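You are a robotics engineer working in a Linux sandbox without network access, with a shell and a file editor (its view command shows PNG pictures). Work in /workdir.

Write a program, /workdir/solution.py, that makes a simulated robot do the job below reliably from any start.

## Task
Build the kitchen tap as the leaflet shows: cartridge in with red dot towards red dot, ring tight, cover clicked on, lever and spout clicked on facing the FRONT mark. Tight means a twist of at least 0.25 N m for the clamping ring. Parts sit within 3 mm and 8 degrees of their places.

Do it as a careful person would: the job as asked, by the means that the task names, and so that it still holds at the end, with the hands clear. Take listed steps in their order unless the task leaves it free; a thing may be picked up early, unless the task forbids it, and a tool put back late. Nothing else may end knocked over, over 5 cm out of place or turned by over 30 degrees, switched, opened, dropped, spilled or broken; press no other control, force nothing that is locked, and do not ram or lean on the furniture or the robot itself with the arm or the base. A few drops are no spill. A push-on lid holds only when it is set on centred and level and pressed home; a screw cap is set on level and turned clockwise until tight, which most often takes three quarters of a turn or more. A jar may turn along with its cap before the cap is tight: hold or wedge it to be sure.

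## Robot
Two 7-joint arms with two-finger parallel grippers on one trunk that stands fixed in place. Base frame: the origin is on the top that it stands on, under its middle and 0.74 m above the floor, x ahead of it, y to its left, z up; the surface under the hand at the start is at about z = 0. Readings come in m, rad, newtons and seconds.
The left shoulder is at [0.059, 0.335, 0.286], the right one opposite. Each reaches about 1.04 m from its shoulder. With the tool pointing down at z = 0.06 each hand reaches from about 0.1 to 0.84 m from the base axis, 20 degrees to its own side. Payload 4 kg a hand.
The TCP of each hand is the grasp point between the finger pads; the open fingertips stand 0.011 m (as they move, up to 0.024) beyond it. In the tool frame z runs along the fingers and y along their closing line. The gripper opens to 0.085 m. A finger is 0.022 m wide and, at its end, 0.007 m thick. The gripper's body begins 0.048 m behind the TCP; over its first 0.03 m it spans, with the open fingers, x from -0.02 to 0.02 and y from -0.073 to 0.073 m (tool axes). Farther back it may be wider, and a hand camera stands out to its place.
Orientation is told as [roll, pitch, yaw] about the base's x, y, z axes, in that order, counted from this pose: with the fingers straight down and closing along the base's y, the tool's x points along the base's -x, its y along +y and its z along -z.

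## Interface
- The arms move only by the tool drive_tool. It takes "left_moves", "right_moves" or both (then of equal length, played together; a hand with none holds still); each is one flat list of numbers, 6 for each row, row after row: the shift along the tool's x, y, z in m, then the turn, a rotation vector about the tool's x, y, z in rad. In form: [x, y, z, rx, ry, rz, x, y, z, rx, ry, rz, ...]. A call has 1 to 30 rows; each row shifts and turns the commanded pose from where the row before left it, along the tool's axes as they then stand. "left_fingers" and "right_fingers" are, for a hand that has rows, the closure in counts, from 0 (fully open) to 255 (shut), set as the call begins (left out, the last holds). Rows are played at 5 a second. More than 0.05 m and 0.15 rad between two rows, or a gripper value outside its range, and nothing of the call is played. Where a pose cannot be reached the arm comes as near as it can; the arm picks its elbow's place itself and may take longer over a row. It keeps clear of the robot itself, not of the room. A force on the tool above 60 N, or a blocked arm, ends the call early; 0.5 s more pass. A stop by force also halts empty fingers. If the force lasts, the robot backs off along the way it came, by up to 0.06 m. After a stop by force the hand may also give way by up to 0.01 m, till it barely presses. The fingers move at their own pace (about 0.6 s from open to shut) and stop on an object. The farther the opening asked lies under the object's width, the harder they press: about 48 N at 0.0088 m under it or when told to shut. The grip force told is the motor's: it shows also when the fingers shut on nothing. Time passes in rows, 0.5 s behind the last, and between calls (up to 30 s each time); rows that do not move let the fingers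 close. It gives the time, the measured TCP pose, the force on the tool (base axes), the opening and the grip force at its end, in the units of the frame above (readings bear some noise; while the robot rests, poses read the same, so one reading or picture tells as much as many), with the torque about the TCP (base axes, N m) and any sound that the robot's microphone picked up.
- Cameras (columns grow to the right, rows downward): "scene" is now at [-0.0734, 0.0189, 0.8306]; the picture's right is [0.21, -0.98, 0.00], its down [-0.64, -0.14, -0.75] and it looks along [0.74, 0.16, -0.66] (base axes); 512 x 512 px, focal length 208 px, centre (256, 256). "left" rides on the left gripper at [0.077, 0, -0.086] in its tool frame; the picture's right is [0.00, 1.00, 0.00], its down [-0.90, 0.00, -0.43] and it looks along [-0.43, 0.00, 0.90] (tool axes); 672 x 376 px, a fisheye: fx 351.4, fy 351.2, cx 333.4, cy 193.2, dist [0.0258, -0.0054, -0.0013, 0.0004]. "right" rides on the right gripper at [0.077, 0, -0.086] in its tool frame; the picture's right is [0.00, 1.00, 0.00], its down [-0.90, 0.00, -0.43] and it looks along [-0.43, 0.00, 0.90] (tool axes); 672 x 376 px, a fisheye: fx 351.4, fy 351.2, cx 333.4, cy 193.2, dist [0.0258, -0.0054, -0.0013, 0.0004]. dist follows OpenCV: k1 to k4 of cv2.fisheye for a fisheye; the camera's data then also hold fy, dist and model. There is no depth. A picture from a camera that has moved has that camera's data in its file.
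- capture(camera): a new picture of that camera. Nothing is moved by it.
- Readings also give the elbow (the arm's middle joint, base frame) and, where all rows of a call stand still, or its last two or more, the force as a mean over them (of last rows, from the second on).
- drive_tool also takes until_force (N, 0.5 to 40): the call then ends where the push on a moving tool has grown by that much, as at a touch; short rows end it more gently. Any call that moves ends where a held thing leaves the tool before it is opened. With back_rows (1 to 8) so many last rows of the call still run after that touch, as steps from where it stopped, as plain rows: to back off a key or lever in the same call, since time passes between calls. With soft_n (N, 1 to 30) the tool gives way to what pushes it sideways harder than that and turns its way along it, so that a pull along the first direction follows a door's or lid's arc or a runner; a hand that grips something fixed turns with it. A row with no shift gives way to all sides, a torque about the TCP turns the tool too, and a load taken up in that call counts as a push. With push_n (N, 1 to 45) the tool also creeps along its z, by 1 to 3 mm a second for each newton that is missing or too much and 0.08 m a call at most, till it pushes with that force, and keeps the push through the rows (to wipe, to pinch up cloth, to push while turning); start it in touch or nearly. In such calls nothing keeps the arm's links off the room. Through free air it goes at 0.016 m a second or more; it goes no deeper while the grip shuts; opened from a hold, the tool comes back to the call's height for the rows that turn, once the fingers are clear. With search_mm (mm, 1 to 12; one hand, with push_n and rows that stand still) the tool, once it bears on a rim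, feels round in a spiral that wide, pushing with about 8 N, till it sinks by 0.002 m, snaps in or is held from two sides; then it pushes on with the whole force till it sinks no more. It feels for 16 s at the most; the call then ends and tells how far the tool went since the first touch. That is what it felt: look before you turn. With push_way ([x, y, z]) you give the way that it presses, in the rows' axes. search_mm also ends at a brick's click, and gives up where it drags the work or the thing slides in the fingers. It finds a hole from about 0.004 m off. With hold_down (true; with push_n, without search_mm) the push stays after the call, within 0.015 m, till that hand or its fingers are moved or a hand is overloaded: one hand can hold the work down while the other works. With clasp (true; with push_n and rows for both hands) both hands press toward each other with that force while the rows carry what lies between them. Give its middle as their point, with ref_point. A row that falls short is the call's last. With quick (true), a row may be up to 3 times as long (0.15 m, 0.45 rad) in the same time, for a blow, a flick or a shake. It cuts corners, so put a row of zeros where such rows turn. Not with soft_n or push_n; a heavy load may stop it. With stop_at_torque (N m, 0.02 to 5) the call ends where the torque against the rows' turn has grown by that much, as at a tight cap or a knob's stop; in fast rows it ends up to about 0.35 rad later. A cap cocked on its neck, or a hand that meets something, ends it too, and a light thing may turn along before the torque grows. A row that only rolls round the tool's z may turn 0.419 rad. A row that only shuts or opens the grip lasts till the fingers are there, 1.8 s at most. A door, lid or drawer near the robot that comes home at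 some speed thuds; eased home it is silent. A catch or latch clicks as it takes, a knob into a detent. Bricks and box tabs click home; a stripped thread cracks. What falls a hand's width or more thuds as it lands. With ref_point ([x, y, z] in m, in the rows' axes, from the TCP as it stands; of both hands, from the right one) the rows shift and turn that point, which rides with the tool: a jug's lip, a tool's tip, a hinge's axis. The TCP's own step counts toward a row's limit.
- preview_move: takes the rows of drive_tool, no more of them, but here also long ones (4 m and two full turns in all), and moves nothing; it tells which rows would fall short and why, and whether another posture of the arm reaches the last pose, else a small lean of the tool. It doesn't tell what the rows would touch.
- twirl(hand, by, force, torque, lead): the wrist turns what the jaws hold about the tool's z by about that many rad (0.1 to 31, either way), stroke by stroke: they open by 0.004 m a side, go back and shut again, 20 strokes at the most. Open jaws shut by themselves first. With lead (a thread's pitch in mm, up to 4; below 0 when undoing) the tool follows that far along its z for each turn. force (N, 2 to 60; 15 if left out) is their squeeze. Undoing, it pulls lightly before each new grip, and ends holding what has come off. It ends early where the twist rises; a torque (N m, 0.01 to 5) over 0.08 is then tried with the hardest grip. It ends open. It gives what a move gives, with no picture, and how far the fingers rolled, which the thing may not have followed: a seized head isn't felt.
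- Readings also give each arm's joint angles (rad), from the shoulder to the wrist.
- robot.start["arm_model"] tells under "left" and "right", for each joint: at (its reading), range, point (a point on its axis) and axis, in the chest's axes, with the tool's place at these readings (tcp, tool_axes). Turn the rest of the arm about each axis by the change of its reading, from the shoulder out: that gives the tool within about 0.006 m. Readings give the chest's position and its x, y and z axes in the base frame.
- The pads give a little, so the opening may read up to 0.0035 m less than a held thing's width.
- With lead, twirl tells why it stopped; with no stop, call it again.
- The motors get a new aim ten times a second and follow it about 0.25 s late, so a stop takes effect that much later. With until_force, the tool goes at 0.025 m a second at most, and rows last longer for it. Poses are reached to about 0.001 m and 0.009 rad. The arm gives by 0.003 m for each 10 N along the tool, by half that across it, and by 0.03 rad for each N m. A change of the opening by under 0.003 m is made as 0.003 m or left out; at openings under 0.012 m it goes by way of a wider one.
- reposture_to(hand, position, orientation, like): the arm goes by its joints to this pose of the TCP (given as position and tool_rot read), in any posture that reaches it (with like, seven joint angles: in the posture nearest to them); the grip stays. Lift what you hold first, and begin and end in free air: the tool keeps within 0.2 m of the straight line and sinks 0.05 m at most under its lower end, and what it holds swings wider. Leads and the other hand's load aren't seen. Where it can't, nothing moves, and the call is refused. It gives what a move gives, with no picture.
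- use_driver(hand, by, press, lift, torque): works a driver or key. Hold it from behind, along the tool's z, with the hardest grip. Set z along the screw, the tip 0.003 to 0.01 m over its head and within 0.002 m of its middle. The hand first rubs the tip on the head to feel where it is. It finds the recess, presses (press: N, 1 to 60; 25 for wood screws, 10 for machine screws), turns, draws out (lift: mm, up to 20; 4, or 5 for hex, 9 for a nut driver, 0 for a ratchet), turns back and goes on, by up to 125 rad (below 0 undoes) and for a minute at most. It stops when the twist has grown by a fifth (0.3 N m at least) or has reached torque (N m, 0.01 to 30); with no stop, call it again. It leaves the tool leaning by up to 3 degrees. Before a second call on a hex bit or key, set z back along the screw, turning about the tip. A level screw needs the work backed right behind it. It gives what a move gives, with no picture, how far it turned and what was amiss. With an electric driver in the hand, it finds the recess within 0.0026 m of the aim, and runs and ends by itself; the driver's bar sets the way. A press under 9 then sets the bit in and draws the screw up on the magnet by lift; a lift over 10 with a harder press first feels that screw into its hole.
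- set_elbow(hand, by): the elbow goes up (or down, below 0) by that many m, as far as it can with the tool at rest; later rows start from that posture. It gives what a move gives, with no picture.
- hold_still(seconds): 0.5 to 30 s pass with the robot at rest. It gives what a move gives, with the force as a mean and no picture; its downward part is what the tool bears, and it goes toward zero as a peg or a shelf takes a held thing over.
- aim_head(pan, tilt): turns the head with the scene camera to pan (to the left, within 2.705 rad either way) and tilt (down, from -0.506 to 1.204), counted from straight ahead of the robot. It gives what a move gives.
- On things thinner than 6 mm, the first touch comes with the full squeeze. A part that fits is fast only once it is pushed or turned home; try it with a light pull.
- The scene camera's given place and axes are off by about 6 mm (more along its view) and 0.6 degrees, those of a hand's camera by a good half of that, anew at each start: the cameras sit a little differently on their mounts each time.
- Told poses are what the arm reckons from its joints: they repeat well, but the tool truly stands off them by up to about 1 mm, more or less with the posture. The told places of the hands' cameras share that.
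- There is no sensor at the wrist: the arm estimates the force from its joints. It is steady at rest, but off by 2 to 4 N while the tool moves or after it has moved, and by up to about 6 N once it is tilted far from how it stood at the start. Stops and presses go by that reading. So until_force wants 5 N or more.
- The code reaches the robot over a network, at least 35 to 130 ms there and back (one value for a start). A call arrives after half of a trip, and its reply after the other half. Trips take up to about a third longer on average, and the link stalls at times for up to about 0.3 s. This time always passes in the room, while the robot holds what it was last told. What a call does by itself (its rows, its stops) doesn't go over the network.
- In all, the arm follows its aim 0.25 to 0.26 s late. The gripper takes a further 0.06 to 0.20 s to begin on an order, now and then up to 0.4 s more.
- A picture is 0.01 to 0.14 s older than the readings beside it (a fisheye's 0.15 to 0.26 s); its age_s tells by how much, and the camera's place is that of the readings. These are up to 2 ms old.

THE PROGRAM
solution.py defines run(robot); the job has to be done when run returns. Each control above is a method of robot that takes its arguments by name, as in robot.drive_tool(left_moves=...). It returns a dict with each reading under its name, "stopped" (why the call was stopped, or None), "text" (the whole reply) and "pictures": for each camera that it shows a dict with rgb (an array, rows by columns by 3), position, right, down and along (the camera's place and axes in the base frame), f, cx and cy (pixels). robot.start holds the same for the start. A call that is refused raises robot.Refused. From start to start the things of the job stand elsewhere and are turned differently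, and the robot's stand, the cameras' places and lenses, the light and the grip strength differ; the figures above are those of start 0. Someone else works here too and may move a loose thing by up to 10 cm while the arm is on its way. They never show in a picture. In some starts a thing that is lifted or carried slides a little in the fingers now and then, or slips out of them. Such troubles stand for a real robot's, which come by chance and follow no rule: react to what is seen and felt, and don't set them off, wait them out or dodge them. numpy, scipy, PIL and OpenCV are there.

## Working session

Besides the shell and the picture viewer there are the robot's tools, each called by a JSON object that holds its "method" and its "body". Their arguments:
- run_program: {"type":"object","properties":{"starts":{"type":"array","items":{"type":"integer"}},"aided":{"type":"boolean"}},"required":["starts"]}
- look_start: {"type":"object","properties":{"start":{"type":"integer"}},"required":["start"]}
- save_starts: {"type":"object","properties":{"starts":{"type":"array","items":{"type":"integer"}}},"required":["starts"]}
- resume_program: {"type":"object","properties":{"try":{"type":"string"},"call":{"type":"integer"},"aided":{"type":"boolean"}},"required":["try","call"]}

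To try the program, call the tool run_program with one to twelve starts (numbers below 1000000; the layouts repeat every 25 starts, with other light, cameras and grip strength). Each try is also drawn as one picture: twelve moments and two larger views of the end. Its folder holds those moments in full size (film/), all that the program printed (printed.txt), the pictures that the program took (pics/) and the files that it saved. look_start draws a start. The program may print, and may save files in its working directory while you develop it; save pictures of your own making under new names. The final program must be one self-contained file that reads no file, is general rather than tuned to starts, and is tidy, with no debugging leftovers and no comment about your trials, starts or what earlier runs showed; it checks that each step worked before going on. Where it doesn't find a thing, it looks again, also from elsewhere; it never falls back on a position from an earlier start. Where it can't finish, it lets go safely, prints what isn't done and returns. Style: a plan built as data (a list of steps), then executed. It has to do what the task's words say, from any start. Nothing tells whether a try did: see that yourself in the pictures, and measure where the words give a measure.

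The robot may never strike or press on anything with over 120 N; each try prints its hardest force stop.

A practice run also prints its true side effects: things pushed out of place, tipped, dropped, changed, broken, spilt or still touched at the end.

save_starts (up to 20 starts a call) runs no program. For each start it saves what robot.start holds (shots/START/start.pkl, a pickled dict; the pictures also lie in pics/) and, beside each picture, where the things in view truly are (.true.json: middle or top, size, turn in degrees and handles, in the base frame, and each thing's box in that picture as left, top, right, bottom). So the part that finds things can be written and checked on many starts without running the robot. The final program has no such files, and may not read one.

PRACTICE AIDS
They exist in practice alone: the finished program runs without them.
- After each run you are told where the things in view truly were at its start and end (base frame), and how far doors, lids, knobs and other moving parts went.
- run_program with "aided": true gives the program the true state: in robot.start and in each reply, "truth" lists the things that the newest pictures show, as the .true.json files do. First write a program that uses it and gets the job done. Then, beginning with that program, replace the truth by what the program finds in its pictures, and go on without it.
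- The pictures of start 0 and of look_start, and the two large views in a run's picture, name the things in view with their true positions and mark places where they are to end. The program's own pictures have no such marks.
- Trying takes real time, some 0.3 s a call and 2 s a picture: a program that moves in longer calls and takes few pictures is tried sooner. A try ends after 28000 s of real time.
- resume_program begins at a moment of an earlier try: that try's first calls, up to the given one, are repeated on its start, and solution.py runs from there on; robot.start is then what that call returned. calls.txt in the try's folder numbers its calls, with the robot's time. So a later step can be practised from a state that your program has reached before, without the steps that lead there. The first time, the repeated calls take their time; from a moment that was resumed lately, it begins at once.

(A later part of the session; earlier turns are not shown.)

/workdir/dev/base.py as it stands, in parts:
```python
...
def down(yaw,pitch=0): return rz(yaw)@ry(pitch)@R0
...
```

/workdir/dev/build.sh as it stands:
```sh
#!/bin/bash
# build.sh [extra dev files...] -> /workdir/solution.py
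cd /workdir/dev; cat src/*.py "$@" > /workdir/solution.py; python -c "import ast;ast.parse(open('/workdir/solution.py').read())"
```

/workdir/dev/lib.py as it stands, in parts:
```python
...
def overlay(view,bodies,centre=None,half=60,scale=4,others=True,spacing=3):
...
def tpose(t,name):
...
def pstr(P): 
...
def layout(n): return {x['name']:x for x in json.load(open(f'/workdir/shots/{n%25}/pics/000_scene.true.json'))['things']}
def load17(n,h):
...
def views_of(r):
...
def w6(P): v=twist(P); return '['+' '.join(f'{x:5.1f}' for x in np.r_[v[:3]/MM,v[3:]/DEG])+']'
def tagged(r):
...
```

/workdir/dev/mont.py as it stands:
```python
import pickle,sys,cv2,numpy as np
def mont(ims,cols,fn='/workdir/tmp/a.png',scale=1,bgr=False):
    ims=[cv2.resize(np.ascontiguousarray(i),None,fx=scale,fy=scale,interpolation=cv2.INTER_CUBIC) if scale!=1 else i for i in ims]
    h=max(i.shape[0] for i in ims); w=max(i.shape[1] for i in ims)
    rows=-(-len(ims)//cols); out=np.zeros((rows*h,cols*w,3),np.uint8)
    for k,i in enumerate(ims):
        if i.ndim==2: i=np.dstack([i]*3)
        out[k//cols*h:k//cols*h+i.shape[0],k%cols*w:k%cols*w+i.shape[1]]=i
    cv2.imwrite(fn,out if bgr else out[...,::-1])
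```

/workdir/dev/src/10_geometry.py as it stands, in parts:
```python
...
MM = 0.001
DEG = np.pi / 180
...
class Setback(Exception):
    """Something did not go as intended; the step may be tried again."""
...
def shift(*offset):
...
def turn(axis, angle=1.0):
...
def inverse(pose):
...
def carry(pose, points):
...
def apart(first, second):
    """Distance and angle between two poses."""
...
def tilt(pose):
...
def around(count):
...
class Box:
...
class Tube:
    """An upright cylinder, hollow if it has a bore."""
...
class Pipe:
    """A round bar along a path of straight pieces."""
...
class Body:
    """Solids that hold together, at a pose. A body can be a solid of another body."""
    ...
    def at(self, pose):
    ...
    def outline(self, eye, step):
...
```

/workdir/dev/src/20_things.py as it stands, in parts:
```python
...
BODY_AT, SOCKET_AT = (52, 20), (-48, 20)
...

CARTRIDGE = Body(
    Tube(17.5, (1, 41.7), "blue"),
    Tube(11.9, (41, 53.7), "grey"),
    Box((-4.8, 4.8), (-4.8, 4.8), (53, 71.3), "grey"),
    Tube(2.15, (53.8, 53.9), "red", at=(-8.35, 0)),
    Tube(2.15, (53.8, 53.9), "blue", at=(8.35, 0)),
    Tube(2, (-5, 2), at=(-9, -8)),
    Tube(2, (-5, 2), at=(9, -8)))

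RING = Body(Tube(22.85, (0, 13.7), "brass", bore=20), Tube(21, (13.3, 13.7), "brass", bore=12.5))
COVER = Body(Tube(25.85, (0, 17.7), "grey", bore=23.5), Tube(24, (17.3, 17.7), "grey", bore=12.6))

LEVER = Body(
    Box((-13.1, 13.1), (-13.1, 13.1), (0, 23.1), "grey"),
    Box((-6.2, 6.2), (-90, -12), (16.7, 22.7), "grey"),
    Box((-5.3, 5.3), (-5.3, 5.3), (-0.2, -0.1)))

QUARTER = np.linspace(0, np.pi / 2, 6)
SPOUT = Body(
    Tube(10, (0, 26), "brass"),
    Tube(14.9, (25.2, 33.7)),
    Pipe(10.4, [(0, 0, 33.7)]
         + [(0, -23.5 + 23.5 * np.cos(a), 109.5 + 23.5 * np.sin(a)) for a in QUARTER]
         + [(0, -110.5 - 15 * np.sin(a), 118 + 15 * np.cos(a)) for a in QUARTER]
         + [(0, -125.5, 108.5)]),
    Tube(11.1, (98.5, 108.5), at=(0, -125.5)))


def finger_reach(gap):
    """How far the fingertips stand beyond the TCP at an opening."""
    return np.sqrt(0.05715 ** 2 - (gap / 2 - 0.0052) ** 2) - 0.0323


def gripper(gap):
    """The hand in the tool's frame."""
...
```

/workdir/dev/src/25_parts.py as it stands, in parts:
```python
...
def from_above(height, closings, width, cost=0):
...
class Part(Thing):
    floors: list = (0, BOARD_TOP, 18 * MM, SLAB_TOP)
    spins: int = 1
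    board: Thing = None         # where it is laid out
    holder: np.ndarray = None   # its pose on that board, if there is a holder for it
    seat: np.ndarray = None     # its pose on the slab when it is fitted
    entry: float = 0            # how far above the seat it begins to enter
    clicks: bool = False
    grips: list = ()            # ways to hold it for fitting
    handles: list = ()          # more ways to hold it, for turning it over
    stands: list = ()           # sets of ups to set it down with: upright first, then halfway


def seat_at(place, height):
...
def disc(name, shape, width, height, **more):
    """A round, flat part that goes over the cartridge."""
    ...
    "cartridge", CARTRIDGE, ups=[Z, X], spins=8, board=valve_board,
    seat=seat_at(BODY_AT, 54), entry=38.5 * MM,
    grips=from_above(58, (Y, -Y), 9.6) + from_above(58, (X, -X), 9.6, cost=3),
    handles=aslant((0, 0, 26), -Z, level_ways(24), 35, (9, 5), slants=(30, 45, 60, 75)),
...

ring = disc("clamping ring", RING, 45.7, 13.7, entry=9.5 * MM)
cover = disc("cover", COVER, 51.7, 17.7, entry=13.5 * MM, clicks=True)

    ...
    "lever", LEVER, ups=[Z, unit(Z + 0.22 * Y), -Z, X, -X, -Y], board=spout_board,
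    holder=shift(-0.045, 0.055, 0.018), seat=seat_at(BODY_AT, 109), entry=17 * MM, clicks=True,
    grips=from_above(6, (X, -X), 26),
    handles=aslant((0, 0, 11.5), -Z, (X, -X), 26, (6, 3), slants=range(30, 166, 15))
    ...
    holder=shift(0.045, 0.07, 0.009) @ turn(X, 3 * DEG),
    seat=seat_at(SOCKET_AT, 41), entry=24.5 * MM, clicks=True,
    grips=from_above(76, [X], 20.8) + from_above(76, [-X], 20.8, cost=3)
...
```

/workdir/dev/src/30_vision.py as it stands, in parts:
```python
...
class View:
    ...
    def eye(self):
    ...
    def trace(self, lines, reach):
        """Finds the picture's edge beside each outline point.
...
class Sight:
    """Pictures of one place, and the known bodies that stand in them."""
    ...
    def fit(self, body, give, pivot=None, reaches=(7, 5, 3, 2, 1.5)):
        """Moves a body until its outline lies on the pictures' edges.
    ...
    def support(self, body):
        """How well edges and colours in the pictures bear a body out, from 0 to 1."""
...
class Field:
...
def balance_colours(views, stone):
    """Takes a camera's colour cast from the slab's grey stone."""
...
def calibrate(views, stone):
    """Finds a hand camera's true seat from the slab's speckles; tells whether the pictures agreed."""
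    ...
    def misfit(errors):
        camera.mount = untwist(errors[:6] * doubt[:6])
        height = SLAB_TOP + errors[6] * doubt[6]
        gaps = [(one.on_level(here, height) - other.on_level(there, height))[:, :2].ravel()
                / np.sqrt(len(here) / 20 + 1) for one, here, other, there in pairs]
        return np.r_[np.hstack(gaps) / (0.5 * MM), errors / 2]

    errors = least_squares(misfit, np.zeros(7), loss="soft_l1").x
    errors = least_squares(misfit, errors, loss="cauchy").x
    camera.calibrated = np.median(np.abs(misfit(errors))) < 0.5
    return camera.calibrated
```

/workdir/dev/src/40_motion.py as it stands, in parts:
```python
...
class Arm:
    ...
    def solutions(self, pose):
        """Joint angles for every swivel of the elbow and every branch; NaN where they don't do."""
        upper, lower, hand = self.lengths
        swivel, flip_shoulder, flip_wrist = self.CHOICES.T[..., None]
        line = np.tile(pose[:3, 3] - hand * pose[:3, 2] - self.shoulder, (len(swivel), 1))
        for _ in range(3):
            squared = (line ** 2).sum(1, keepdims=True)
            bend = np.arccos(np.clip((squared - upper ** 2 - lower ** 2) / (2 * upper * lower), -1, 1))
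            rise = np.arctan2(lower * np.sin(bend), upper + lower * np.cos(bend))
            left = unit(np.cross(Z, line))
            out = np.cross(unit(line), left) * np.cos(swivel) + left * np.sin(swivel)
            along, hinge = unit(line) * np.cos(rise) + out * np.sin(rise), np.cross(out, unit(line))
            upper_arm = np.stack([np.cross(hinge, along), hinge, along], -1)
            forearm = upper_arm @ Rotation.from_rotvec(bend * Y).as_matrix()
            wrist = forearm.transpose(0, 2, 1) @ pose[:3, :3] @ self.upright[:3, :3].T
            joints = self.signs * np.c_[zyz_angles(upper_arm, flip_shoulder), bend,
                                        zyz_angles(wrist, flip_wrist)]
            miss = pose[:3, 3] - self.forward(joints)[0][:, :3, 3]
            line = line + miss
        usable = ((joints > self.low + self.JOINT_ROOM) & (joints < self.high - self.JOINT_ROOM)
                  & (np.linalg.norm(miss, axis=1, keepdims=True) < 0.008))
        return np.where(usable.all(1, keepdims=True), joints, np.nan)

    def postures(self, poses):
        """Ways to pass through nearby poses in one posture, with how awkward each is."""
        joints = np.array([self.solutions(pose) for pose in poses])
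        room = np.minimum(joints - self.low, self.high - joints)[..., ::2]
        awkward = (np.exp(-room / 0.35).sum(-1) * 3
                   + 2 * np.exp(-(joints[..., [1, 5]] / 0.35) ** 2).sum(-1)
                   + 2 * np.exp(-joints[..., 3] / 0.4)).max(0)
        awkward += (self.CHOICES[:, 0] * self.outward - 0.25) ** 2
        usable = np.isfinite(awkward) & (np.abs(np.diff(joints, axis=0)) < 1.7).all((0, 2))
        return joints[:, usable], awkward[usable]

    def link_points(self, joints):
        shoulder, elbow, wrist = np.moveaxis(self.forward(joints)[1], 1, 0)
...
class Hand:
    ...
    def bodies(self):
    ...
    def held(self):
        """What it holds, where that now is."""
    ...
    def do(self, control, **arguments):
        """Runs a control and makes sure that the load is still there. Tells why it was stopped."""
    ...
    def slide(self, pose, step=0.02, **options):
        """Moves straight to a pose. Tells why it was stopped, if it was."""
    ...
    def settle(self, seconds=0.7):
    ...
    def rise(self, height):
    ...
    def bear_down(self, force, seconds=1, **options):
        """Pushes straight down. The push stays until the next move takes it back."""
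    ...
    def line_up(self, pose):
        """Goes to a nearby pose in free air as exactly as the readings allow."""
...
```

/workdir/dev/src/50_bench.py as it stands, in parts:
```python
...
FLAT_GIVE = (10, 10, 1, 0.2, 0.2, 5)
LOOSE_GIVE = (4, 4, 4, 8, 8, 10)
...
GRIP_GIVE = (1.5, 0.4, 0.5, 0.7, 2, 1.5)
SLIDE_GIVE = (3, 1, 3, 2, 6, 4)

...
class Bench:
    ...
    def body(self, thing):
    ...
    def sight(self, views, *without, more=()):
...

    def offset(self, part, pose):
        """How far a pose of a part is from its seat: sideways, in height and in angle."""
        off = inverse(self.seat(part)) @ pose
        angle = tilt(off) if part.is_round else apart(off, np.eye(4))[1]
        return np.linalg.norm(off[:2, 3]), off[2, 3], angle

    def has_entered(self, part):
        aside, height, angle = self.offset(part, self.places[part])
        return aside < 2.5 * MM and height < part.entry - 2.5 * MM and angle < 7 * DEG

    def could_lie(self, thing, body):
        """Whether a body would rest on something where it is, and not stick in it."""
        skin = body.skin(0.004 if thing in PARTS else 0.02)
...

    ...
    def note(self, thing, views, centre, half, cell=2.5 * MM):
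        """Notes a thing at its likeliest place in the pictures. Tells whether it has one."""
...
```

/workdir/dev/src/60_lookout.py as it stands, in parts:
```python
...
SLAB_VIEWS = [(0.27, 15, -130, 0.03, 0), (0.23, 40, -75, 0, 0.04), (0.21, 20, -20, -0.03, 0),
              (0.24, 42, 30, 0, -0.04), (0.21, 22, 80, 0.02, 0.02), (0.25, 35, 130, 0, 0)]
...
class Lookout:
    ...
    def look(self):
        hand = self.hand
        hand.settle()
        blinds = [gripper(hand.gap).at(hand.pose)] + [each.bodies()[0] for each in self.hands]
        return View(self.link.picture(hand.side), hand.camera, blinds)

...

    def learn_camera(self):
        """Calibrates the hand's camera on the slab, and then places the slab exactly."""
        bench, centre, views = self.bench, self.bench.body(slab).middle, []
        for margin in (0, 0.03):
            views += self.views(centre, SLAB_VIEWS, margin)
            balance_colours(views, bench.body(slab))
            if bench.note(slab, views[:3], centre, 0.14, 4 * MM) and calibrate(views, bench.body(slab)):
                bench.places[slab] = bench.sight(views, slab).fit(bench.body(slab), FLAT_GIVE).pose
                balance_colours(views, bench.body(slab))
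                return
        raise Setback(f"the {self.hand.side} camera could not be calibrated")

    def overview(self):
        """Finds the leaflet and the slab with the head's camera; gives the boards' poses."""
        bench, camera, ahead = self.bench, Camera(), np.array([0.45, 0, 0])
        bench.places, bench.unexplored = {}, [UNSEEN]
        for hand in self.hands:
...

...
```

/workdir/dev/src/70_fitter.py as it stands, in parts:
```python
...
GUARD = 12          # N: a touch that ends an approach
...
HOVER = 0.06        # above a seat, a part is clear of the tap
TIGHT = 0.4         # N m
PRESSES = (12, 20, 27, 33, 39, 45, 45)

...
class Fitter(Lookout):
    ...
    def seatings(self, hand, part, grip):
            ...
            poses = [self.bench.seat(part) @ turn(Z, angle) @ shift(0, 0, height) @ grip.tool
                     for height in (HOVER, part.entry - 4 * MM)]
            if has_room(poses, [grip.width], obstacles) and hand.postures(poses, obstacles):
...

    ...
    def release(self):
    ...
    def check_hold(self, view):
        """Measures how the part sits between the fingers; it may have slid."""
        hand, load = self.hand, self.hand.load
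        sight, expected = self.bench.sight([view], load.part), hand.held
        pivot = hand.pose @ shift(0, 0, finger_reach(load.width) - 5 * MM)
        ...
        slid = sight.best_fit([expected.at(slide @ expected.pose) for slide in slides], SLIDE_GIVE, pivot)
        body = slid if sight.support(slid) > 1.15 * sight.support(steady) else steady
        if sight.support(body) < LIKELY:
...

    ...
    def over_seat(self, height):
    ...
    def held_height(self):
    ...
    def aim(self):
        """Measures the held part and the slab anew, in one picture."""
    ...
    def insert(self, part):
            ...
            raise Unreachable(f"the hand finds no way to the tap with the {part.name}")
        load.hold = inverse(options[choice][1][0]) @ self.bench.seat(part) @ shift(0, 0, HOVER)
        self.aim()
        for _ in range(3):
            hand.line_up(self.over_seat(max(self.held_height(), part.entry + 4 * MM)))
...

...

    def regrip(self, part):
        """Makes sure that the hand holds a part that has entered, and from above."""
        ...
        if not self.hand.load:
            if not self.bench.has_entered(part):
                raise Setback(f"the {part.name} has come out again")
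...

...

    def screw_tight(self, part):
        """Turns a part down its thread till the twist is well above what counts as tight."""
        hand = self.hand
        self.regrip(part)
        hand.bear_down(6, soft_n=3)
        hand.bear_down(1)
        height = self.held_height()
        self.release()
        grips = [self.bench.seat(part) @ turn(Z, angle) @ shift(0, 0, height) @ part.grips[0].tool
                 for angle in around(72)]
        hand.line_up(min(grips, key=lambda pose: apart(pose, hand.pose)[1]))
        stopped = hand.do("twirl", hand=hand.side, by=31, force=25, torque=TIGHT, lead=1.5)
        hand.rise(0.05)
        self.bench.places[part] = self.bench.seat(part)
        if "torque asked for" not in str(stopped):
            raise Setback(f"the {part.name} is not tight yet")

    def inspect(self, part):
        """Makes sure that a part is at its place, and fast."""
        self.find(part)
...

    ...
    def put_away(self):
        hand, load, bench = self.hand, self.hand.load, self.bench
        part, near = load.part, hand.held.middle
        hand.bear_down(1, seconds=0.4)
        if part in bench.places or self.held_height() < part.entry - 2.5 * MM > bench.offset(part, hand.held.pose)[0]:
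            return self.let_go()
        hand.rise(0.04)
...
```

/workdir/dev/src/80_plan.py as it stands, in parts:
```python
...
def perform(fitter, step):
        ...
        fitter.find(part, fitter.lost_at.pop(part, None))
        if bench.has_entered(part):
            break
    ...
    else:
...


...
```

View /workdir/tmp/a.png

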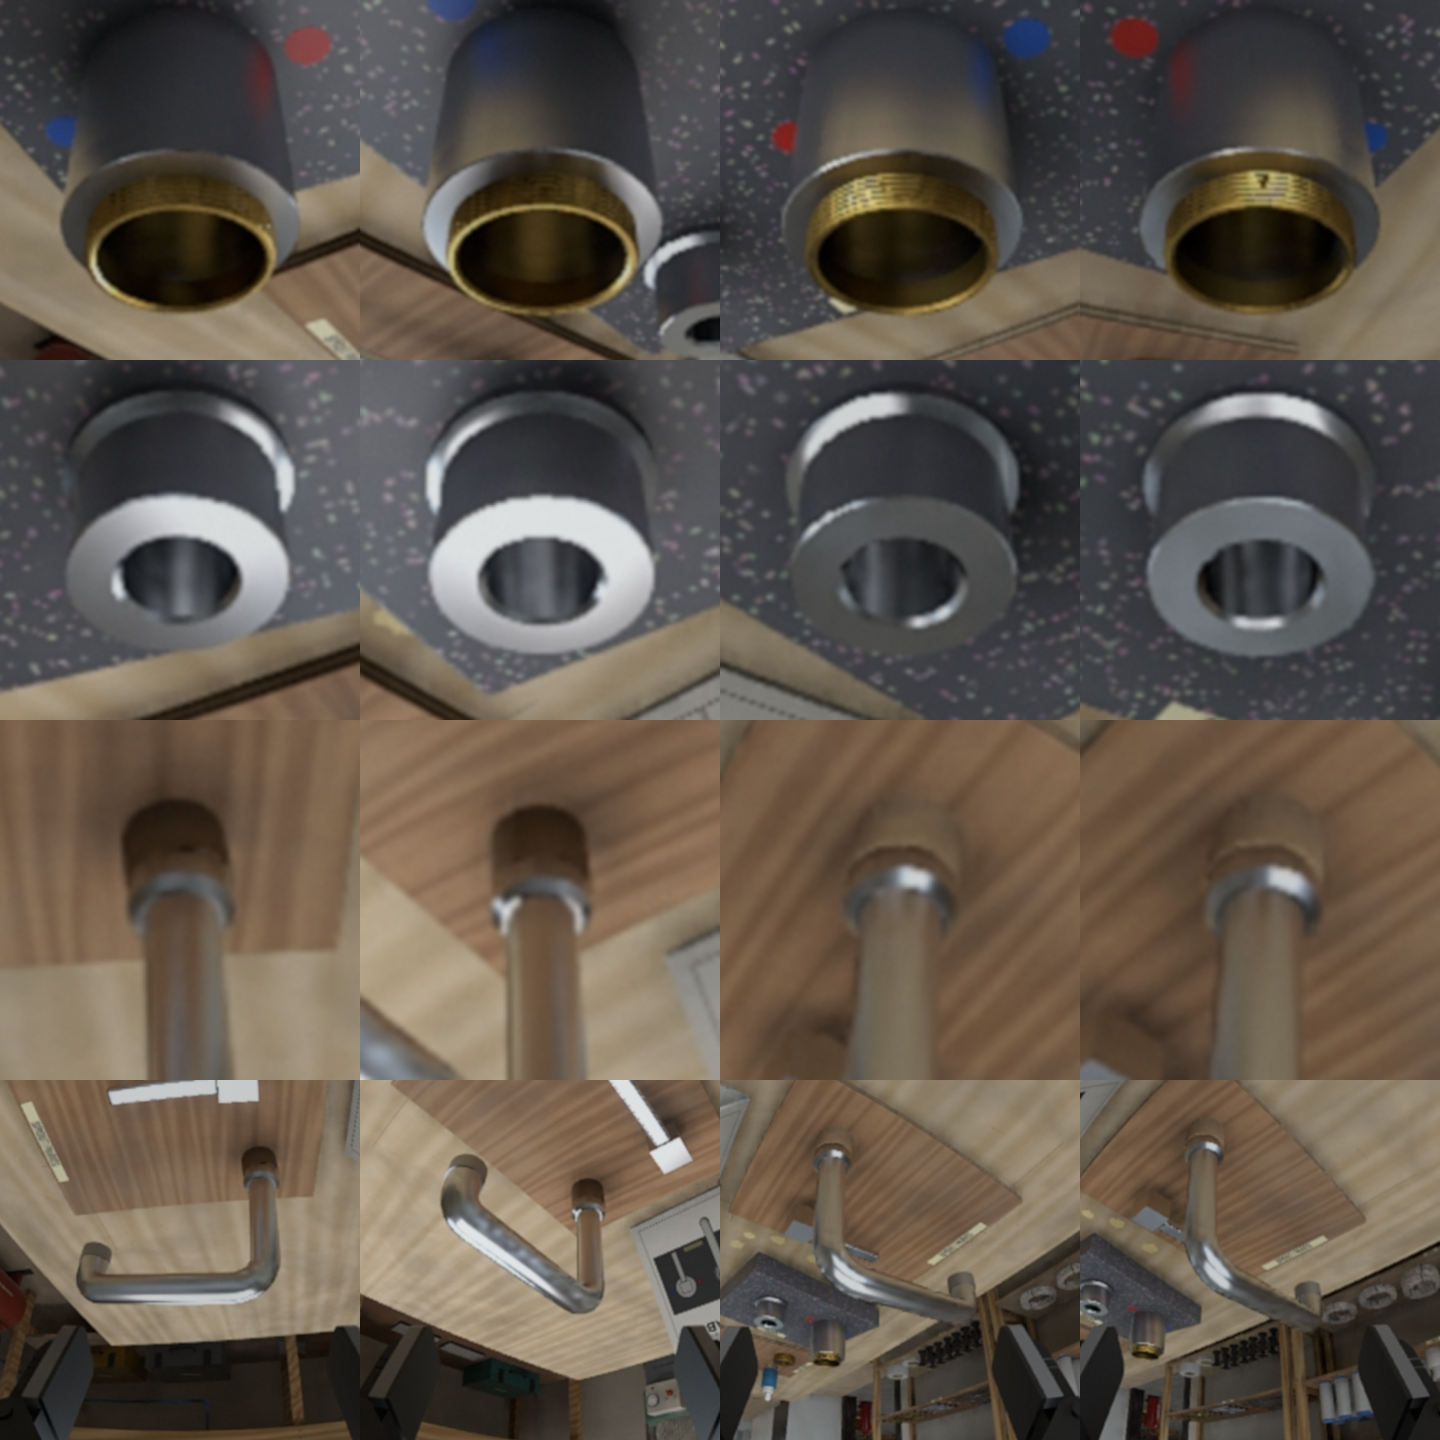

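```bash
cd /workdir; cat > dev/tune.py <<'E'
exec(open('/workdir/dev/lib.py').read())
def fine(sight,body):
    E=[]
    for v in sight.views:
        L=sight.outline(v,body,2)
        if len(L)<5: continue
        _,o,c=v.trace(L,2); E.append((c*np.exp(-(o/.9)**2)).mean())
    return np.mean(E)
def tune(make,p,sets,names,steps=(.3,.15,.07),fixed=()):
    p=dict(p); poses=[P for _,P,_ in sets]
    def score(p): B=make(**p); return np.mean([fine(s,B.at(P)) for (s,_,_),P in zip(sets,poses)])
    for st in steps:
        B=make(**p); poses=[s.fit(B.at(P),g,reaches=(3,2,1.5)).pose for (s,_,g),P in zip(sets,poses)]
        best=score(p)
        for k in p:
            if k in fixed: continue
            for sg in(1,-1):
                for _ in range(4):
                    q=dict(p); q[k]+=sg*st; sc=score(q)
                    if sc>best: best,p=sc,q
                    else: break
        print(st,round(best,3),{k:round(v,2) for k,v in p.items()})
    return p,poses
E
cat > tmp/v3.py <<'E'
exec(open('/workdir/dev/tune.py').read())
T=tagged('020_start26'); V=views_of('019')
def make(w,h,a,b,t,u,lo,lb,e,f,g):
    return Body(Box((-w,w),(-w,w),(0,h)),Box((-a,a),(e,g),(lb,t)),Box((-b,b),(f,-13),(lo,u)))
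p=dict(w=13.1,h=23.1,a=5.6,b=6.9,t=22.7,u=21.5,lo=17.4,lb=16.2,e=-89,f=-90,g=-14.4)
sets=[(Sight([d['view'] for d in T['lever']]),T['lever'][0]['places']['lever'],(2,2,2,2,2,2)),
 (Sight([d['view'] for d in V[47:50]]),V[47]['places']['lever'],(2,2,2,2,2,2))]
for i in(50,51):
    d=V[i]; d['view'].blinds=[gripper(d['gap']+.003).at(d['tool'])]
    sets.append((Sight([d['view']]),d['tool']@V[50]['load'][1],(1,1,1,1,1,1)))
for n in (25,28,31,32,35,48):
    Vs,P=load17(n,'left'); t=layout(n)
    if t['tap lever']['tilt']<5 and 'tap lever' in Vs: sets.append((Sight(Vs['tap lever']),Sight(Vs['tap lever']).fit(LEVER.at(tpose(t,'tap lever')),LOOSE_GIVE).pose,(2,2,2,2,2,2)))
print(len(sets))
p,poses=tune(make,p,sets,None,fixed=('w','h'))
B=make(**p)
for i,k in((50,2),(51,3)): print(w6(inverse(V[i]['tool']@V[50]['load'][1])@poses[k]))
mont([overlay(V[50]['view'],[B.at(poses[2])],carry(poses[2],(0,-.02,.015)),110,3),overlay(V[49]['view'],[B.at(poses[1])],carry(poses[1],(0,-.02,.015)),110,3),
overlay(T['lever'][0]['view'],[B.at(poses[0])],carry(poses[0],(0,-.04,.015)),110,3),overlay(T['lever'][2]['view'],[B.at(poses[0])],carry(poses[0],(0,-.04,.015)),110,3)],2)
E
time python tmp/v3.py
```

```text
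6
0.3 0.453 {'w': 13.1, 'h': 23.1, 'a': 5.6, 'b': 6.9, 't': 23.0, 'u': 21.5, 'lo': 16.8, 'lb': 16.2, 'e': -88.1, 'f': -90, 'g': -14.4}
0.15 0.497 {'w': 13.1, 'h': 23.1, 'a': 5.6, 'b': 6.75, 't': 23.0, 'u': 21.35, 'lo': 16.8, 'lb': 16.05, 'e': -87.95, 'f': -89.85, 'g': -14.55}
0.07 0.504 {'w': 13.1, 'h': 23.1, 'a': 5.6, 'b': 6.75, 't': 23.14, 'u': 21.28, 'lo': 16.73, 'lb': 16.05, 'e': -87.95, 'f': -89.85, 'g': -14.55}
[ -0.5  -0.2  -0.7  -1.1  -1.3   0.4]
[ -0.6  -0.6  -0.3  -1.6  -0.8   0.4]
real	0m10.758s
user	0m8.906s
sys	0m1.187s
```

View /workdir/tmp/a.png

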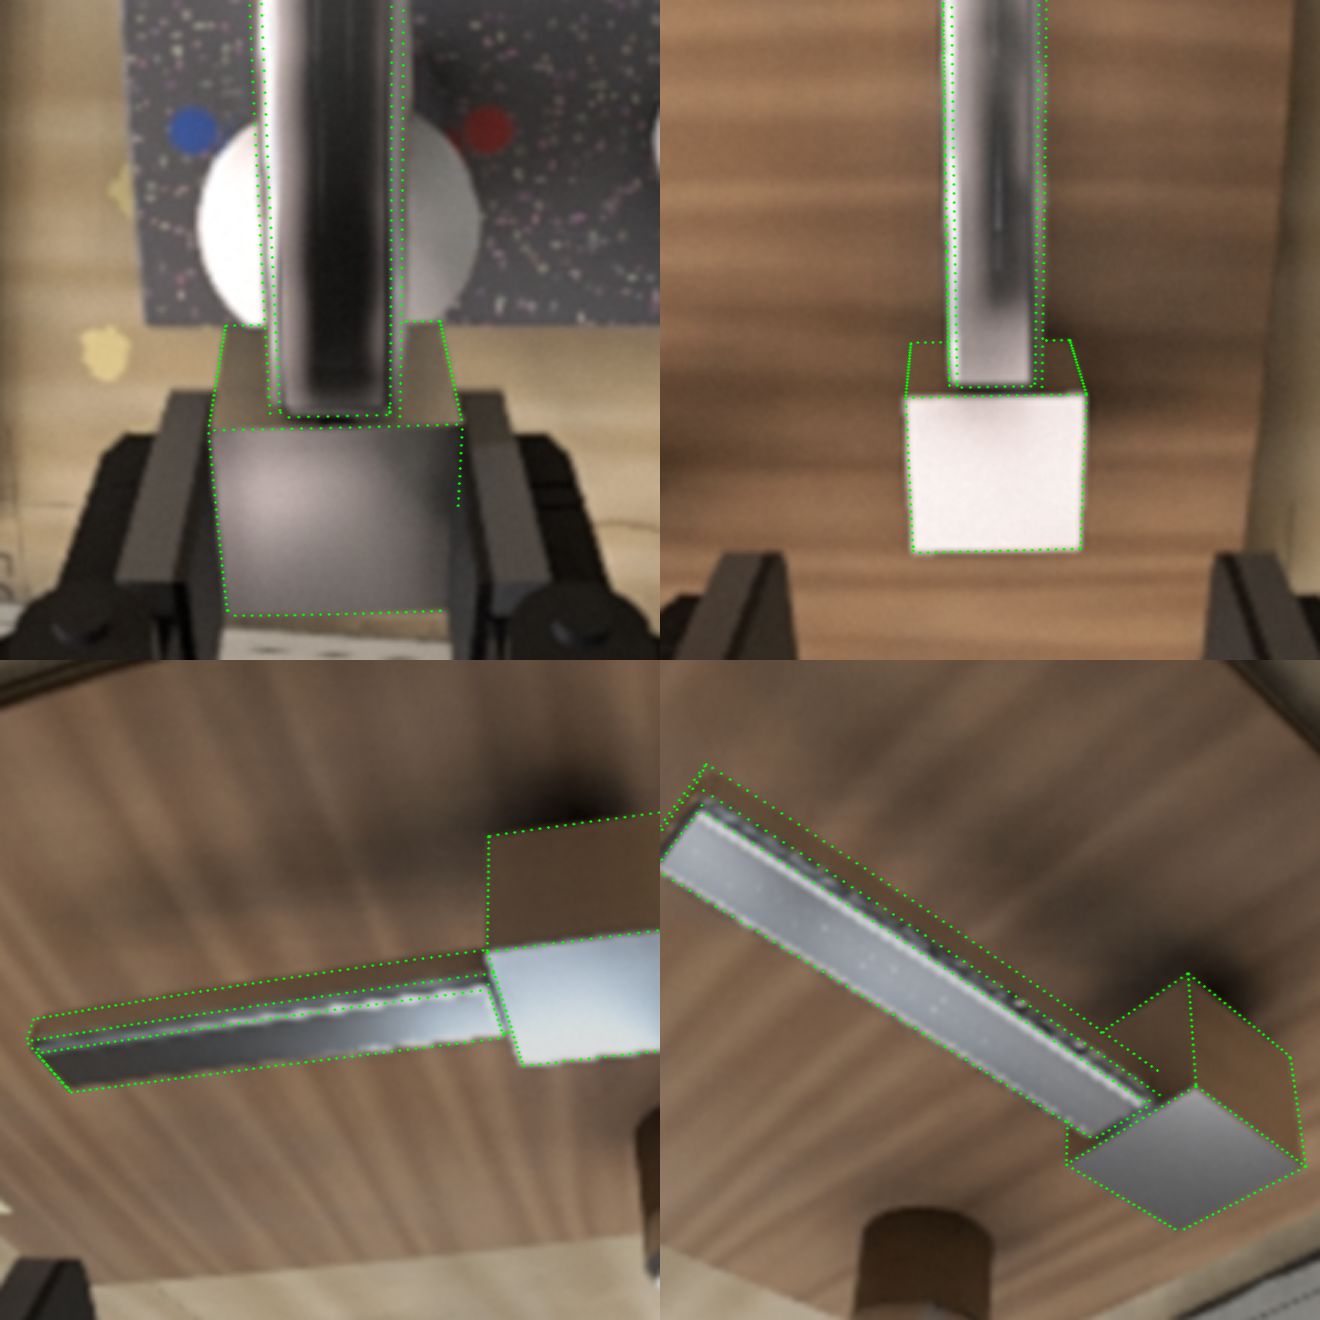

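```bash
cd /workdir; python - <<'E'
import re
p='/workdir/dev/src/20_things.py'; s=open(p).read()
a=s.index('CARTRIDGE = Body('); b=s.index('QUARTER =')
s=s[:a]+'''CARTRIDGE = Body(
    Tube(17.5, (1.2, 41.8), "blue"),
    Tube(12, (41.8, 52.9), "grey"),
    Tube(11.2, (52, 53.8)),
    Box((-5, 5), (-5, 5), (53.8, 70.4), "grey"),
    Box((-4.05, 4.05), (-4.05, 4.05), (70, 71.8)),
    Tube(2.25, (53.85, 53.95), "red", at=(-8.4, 0)),
    Tube(2.25, (53.85, 53.95), "blue", at=(8.4, 0)),
    Tube(2, (-5, 2), at=(-9, -8)),
    Tube(2, (-5, 2), at=(9, -8)))

RING = Body(Tube(23, (0.2, 11), "brass", bore=20), Tube(22.55, (10.2, 13.8), "brass", bore=12.6))
COVER = Body(Tube(25.95, (0, 16.3), "grey", bore=24.1), Tube(25.5, (16, 17.9), "grey", bore=12.75))

LEVER = Body(
    Box((-13.1, 13.1), (-13.1, 13.1), (0, 23.1), "grey"),
    Box((-5.6, 5.6), (-88.5, -14.5), (16, 23), "grey"),
    Box((-7, 7), (-90, -12), (17, 21.4)),
    Box((-5.3, 5.3), (-5.3, 5.3), (-0.2, -0.1)))

'''+s[b:]
open(p,'w').write(s)
E
cat > tmp/v3.py <<'E'
exec(open('/workdir/dev/tune.py').read())
T=tagged('020_start26'); V=views_of('019')
def make(r,R,H,L,R2,zc,rc,ze,zb,re,zt):
    return Body(Tube(rc,(26,zc)),Tube(r+.2,(zc-1,zt)),
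    Pipe(r,[(0,0,zt)]+[(0,-R+R*np.cos(a),H-R+R*np.sin(a)) for a in QUARTER]+[(0,-L+R2-R2*np.sin(a),H-R2+R2*np.cos(a)) for a in QUARTER]+[(0,-L,ze)]),Tube(re,(zb,ze),at=(0,-L)))
p=dict(r=10.4,R=23.5,H=133,L=125.5,R2=15,zc=33.7,rc=14.9,ze=108.5,zb=98.5,re=11.1,zt=37)
hold=[Body(Tube(15,(9,35),at=(45,70))).at(T['spout'][0]['places']['spout parts board'])]
sets=[(Sight([d['view'] for d in T['spout']],hold),T['spout'][0]['places']['spout'],(2,2,.3,2,2,2)),
(Sight([d['view'] for d in V[6:9]]),V[20]['places']['spout'],(2,2,.3,2,2,2))]
p,poses=tune(make,p,sets,None,steps=(.6,.3,.15,.1))
B=make(**p); print(pstr(poses[0]))
mont([overlay(d['view'],[B.at(poses[0])],carry(poses[0],(0,-.06,.1)),150,2.2) for d in T['spout'][::2]],2)
E
time python tmp/v3.py
```

```text
0.6 0.457 {'r': 10.4, 'R': 24.1, 'H': 133, 'L': 124.9, 'R2': 12.6, 'zc': 33.7, 'rc': 14.9, 'ze': 107.9, 'zb': 98.5, 're': 11.1, 'zt': 35.2}
0.3 0.46 {'r': 10.4, 'R': 24.4, 'H': 133, 'L': 124.6, 'R2': 12.6, 'zc': 33.7, 'rc': 14.9, 'ze': 107.9, 'zb': 98.5, 're': 11.1, 'zt': 35.2}
0.15 0.463 {'r': 10.25, 'R': 24.4, 'H': 133, 'L': 124.6, 'R2': 12.45, 'zc': 33.7, 'rc': 14.9, 'ze': 107.9, 'zb': 98.65, 're': 11.1, 'zt': 35.2}
0.1 0.467 {'r': 10.25, 'R': 24.2, 'H': 132.9, 'L': 124.6, 'R2': 12.45, 'zc': 33.7, 'rc': 15.0, 'ze': 108.3, 'zb': 98.65, 're': 11.2, 'zt': 35.1}
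(612.7,273.6,8.9) yaw 41.7 tilt 3.0
real	0m10.112s
user	0m9.168s
sys	0m0.723s
```

View /workdir/tmp/a.png

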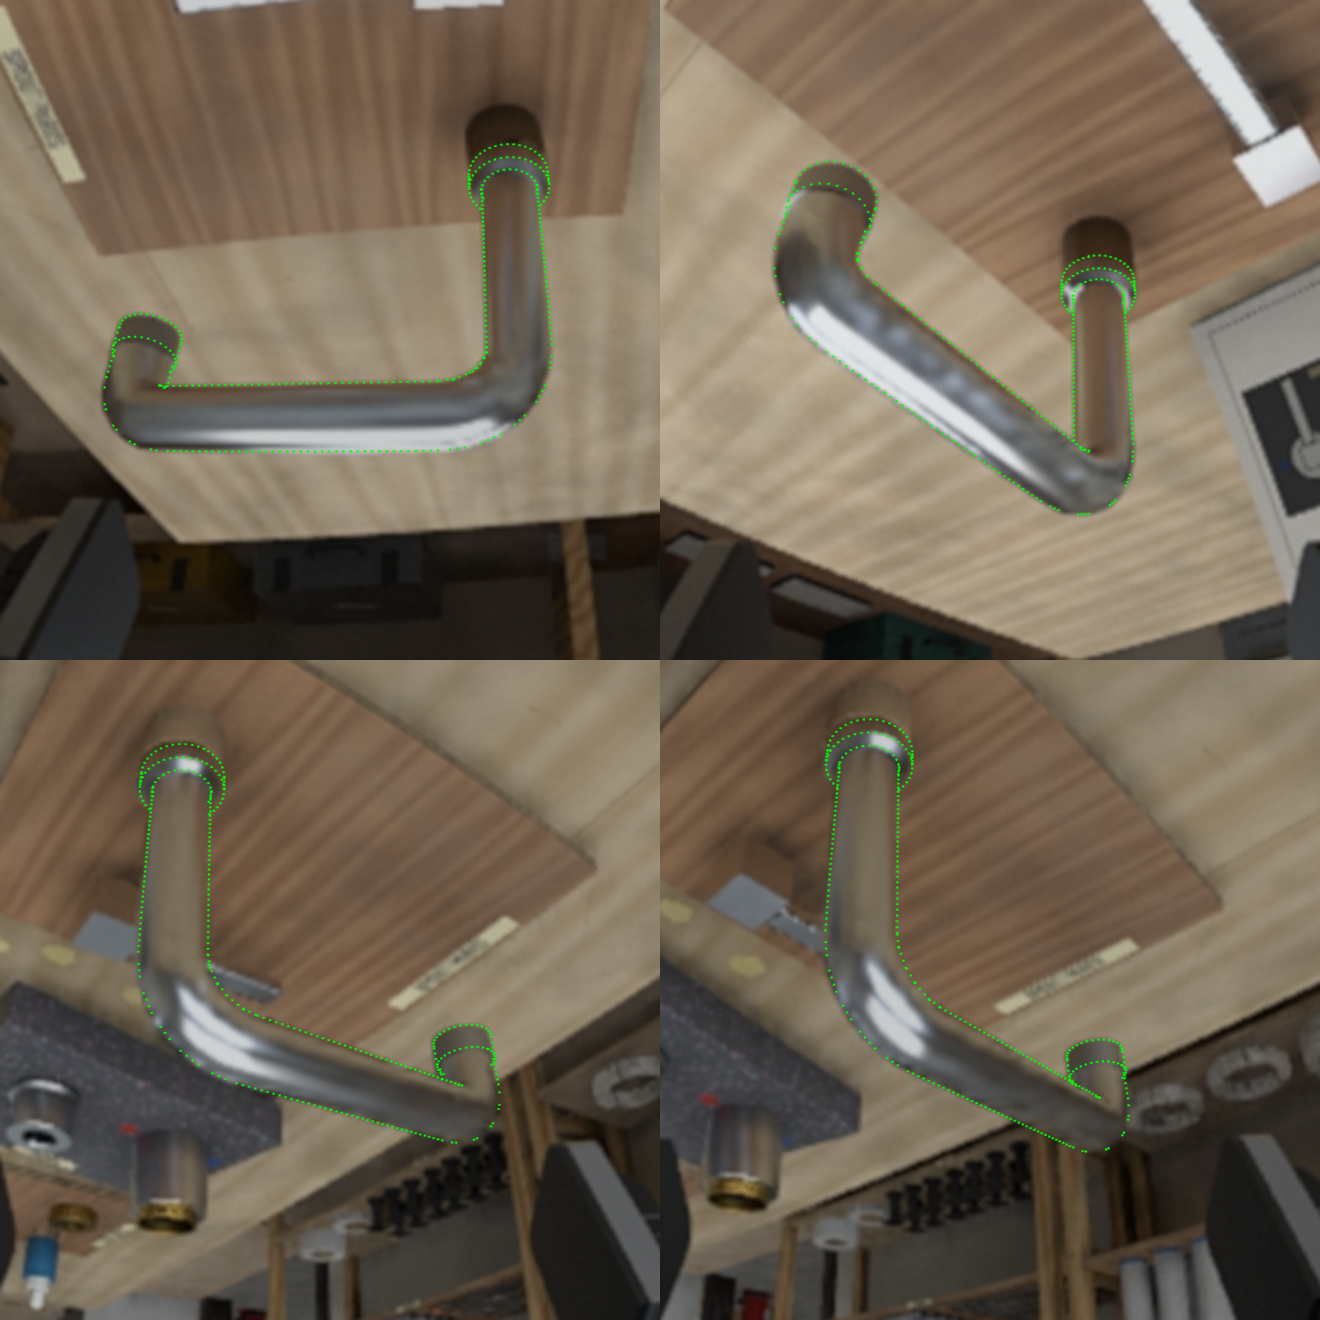

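```bash
cd /workdir; cat > dev/ed.py <<'E'
def sub(name,old,new):
    import glob
    p=glob.glob(f'/workdir/dev/src/{name}*.py')[0] if not name.endswith('.py') else '/workdir/dev/'+name
    s=open(p).read(); assert s.count(old)==1,(name,s.count(old),old[:60]); open(p,'w').write(s.replace(old,new))
def block(name,first,nxt,new):
    import glob
    p=glob.glob(f'/workdir/dev/src/{name}*.py')[0]; s=open(p).read(); assert s.count(first)==1,(first,s.count(first))
    a=s.index(first); b=s.index(nxt,a+1) if nxt else len(s); open(p,'w').write(s[:a]+new+s[b:])
E
cat > tmp/e.py <<'E'
exec(open('/workdir/dev/ed.py').read())
block('20','SPOUT = Body(','def finger_reach','''SPOUT = Body(
    Tube(10, (0, 26), "brass"),
    Tube(15, (25.2, 33.7)),
    Tube(10.6, (33, 35.2)),
    Pipe(10.4, [(0, 0, 35)]
         + [(0, -24.2 + 24.2 * np.cos(a), 108.8 + 24.2 * np.sin(a)) for a in QUARTER]
         + [(0, -112.2 - 12.5 * np.sin(a), 120.5 + 12.5 * np.cos(a)) for a in QUARTER]
         + [(0, -124.7, 108.3)]),
    Tube(11.15, (98.6, 108.3), at=(0, -124.7)))


''')
sub('25','''    entry: float = 0            # how far above the seat it begins to enter
''','''    entry: float = 0            # how far above the seat it begins to enter
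    loose: float = 0            # how far above the seat it comes without force
''')
sub('25','entry=38.5 * MM,','entry=38.5 * MM, loose=32.5 * MM,')
sub('25','ring = disc("clamping ring", RING, 45.7, 13.7, entry=9.5 * MM)','ring = disc("clamping ring", RING, 46, 13.8, entry=11.8 * MM, loose=5 * MM)')
sub('25','cover = disc("cover", COVER, 51.7, 17.7, entry=13.5 * MM, clicks=True)','cover = disc("cover", COVER, 51.9, 17.9, entry=13.8 * MM, loose=1.5 * MM, clicks=True)')
sub('25','''seat=seat_at(BODY_AT, 109), entry=17 * MM, clicks=True,
''','''
    seat=seat_at(BODY_AT, 109), entry=17 * MM, loose=2 * MM, clicks=True,
''')
sub('25','0.018), \n','0.018),\n')
sub('25','entry=24.5 * MM, clicks','entry=24.8 * MM, loose=1.5 * MM, clicks')
sub('25','from_above(58, (Y, -Y), 9.6) + from_above(58, (X, -X), 9.6, cost=3)','from_above(58, (Y, -Y), 10) + from_above(58, (X, -X), 10, cost=3)')
sub('50','SLIDE_GIVE = (3, 1, 3, 2, 6, 4)','SLIDE_GIVE = (3, 0.4, 3, 0.7, 6, 1.5)')
block('50','    def offset(','    def could_lie','''    def offset(self, part, pose):
        """How far a pose of a part is from its seat: sideways, in height and in angle."""
        mouth = shift(0, 0, part.entry)
        off = inverse(self.seat(part) @ mouth) @ pose @ mouth
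        angle = tilt(off) if part.is_round else apart(off, np.eye(4))[1]
        return np.linalg.norm(off[:2, 3]), off[2, 3], angle

    def has_entered(self, part, pose):
        aside, height, angle = self.offset(part, pose)
        return aside < 3 * MM and height < part.loose + 2.5 * MM and angle < 7 * DEG

''')
sub('60','blinds = [gripper(hand.gap).at(hand.pose)] + [each.bodies()[0] for each in self.hands]','''gap = hand.load.width + 2 * MM if hand.load else hand.gap
        blinds = [gripper(gap).at(hand.pose)] + [each.bodies()[0] for each in self.hands]''')
block('60','    def learn_camera','    def overview','''    def learn_camera(self):
        """Calibrates the hand's camera on the slab, and then places the slab exactly."""
        bench, views = self.bench, []
        for margin in (0, 0.03):
            centre = bench.body(slab).middle
            views += self.views(centre, SLAB_VIEWS, margin)
            balance_colours(views, bench.body(slab))
            calibrate(views, bench.body(slab))
            if bench.note(slab, views[:3], centre, 0.14, 4 * MM) and calibrate(views, bench.body(slab)):
                bench.places[slab] = bench.sight(views, slab).fit(bench.body(slab), FLAT_GIVE).pose
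                balance_colours(views, bench.body(slab))
                self.hand.camera.calibrated = True
                return
        raise Setback(f"the {self.hand.side} camera could not be calibrated")

''')
sub('30','''    camera.calibrated = np.median(np.abs(misfit(errors))) < 0.5
    return camera.calibrated''','''    agreed = np.median(np.abs(misfit(errors))) < 0.5
    if not agreed:
        camera.mount = np.eye(4)
    return agreed''')
sub('70','1.15 * sight.support(steady)','1.25 * sight.support(steady)')
sub('70','''                     for height in (HOVER, part.entry - 4 * MM)]''','''                     for height in (HOVER, part.loose)]''')
block('70','        self.aim()\n        for _ in range(3):','    def regrip','''        for _ in range(3):
            self.aim()
            hand.line_up(self.over_seat(max(self.held_height(), part.entry + 4 * MM)))
            hand.slide(self.over_seat(part.entry + 4 * MM), until_force=GUARD)
            self.aim()
            hand.line_up(self.over_seat(part.entry + 2.5 * MM))
            hand.slide(self.over_seat(part.loose), 0.002, until_force=GUARD)
            hand.settle()
            if not bench.has_entered(part, hand.held.pose):
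                hand.bear_down(10, search_mm=3)
            hand.bear_down(2)
            self.check_hold(self.look())
            if bench.has_entered(part, hand.held.pose):
                return
            hand.rise(part.entry + 8 * MM - self.held_height())
        raise Setback(f"the {part.name} does not enter")

    def press(self, part):
        """Pushes harder and harder till the part clicks or, if it has no click, is firmly down."""
        hand, snaps = self.hand, self.link.snaps
        for force in PRESSES:
            hand.bear_down(force, seconds=1.4, soft_n=3)
            if self.link.snaps > snaps:
                self.clicked.add(part)
                break
            if not part.clicks and hand.push > FIRM and self.held_height() < MM:
                break
        hand.bear_down(1, seconds=2)

''')
sub('70','''        hand, load = self.hand, self.hand.load
        options = [(0, poses) for poses in self.seatings''','''        hand, load, bench = self.hand, self.hand.load, self.bench
        options = [(0, poses) for poses in self.seatings''')
sub('70','load.hold = inverse(options[choice][1][0]) @ self.bench.seat(part)','load.hold = inverse(options[choice][1][0]) @ bench.seat(part)')
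sub('70','TIGHT = 0.4         # N m\n','FIRM = 23           # N: a push that shows a part to be at its stop\nTIGHT = 0.4         # N m\n')
sub('70','if not self.bench.has_entered(part):','if not self.bench.has_entered(part, self.bench.places[part]):')
sub('80','if bench.has_entered(part):','if bench.has_entered(part, bench.places[part]):')
block('70','    def screw_tight','    def inspect','''    def screw_tight(self, part):
        """Turns a part down its thread till the twist is well above what counts as tight."""
        hand, bench = self.hand, self.bench
        self.regrip(part)
        hand.bear_down(6, soft_n=3)
        hand.bear_down(1)
        self.release()
        grips = [bench.seat(part) @ turn(Z, angle) @ shift(0, 0, 3.5 * MM) @ part.grips[0].tool
                 for angle in around(72)]
        grip = min(grips, key=lambda pose: apart(pose, hand.pose)[1])
        for _ in range(4):
            hand.line_up(grip)
            stopped = hand.do("twirl", hand=hand.side, by=19, force=25, torque=TIGHT, lead=1.5)
            if "torque asked for" in str(stopped):
                bench.places[part] = bench.seat(part)
                return hand.rise(0.05)
        raise Setback(f"the {part.name} is not tight yet")

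''')
sub('70','''        if part in bench.places or self.held_height() < part.entry - 2.5 * MM > bench.offset(part, hand.held.pose)[0]:
''','''        if part in bench.places or bench.has_entered(part, hand.held.pose):
''')
E
python tmp/e.py && dev/build.sh log.py; grep -n "twirl" runs/019_start41/calls.txt | cut -c1-400; grep -n -i "twirl" runs/019_start41/log.txt | head
```

```text
217:217 495.7 s twirl
252:252 564.2 s twirl
55:[564s c252]   ! twirl the twist at the wrist rose to the torque asked for []
```

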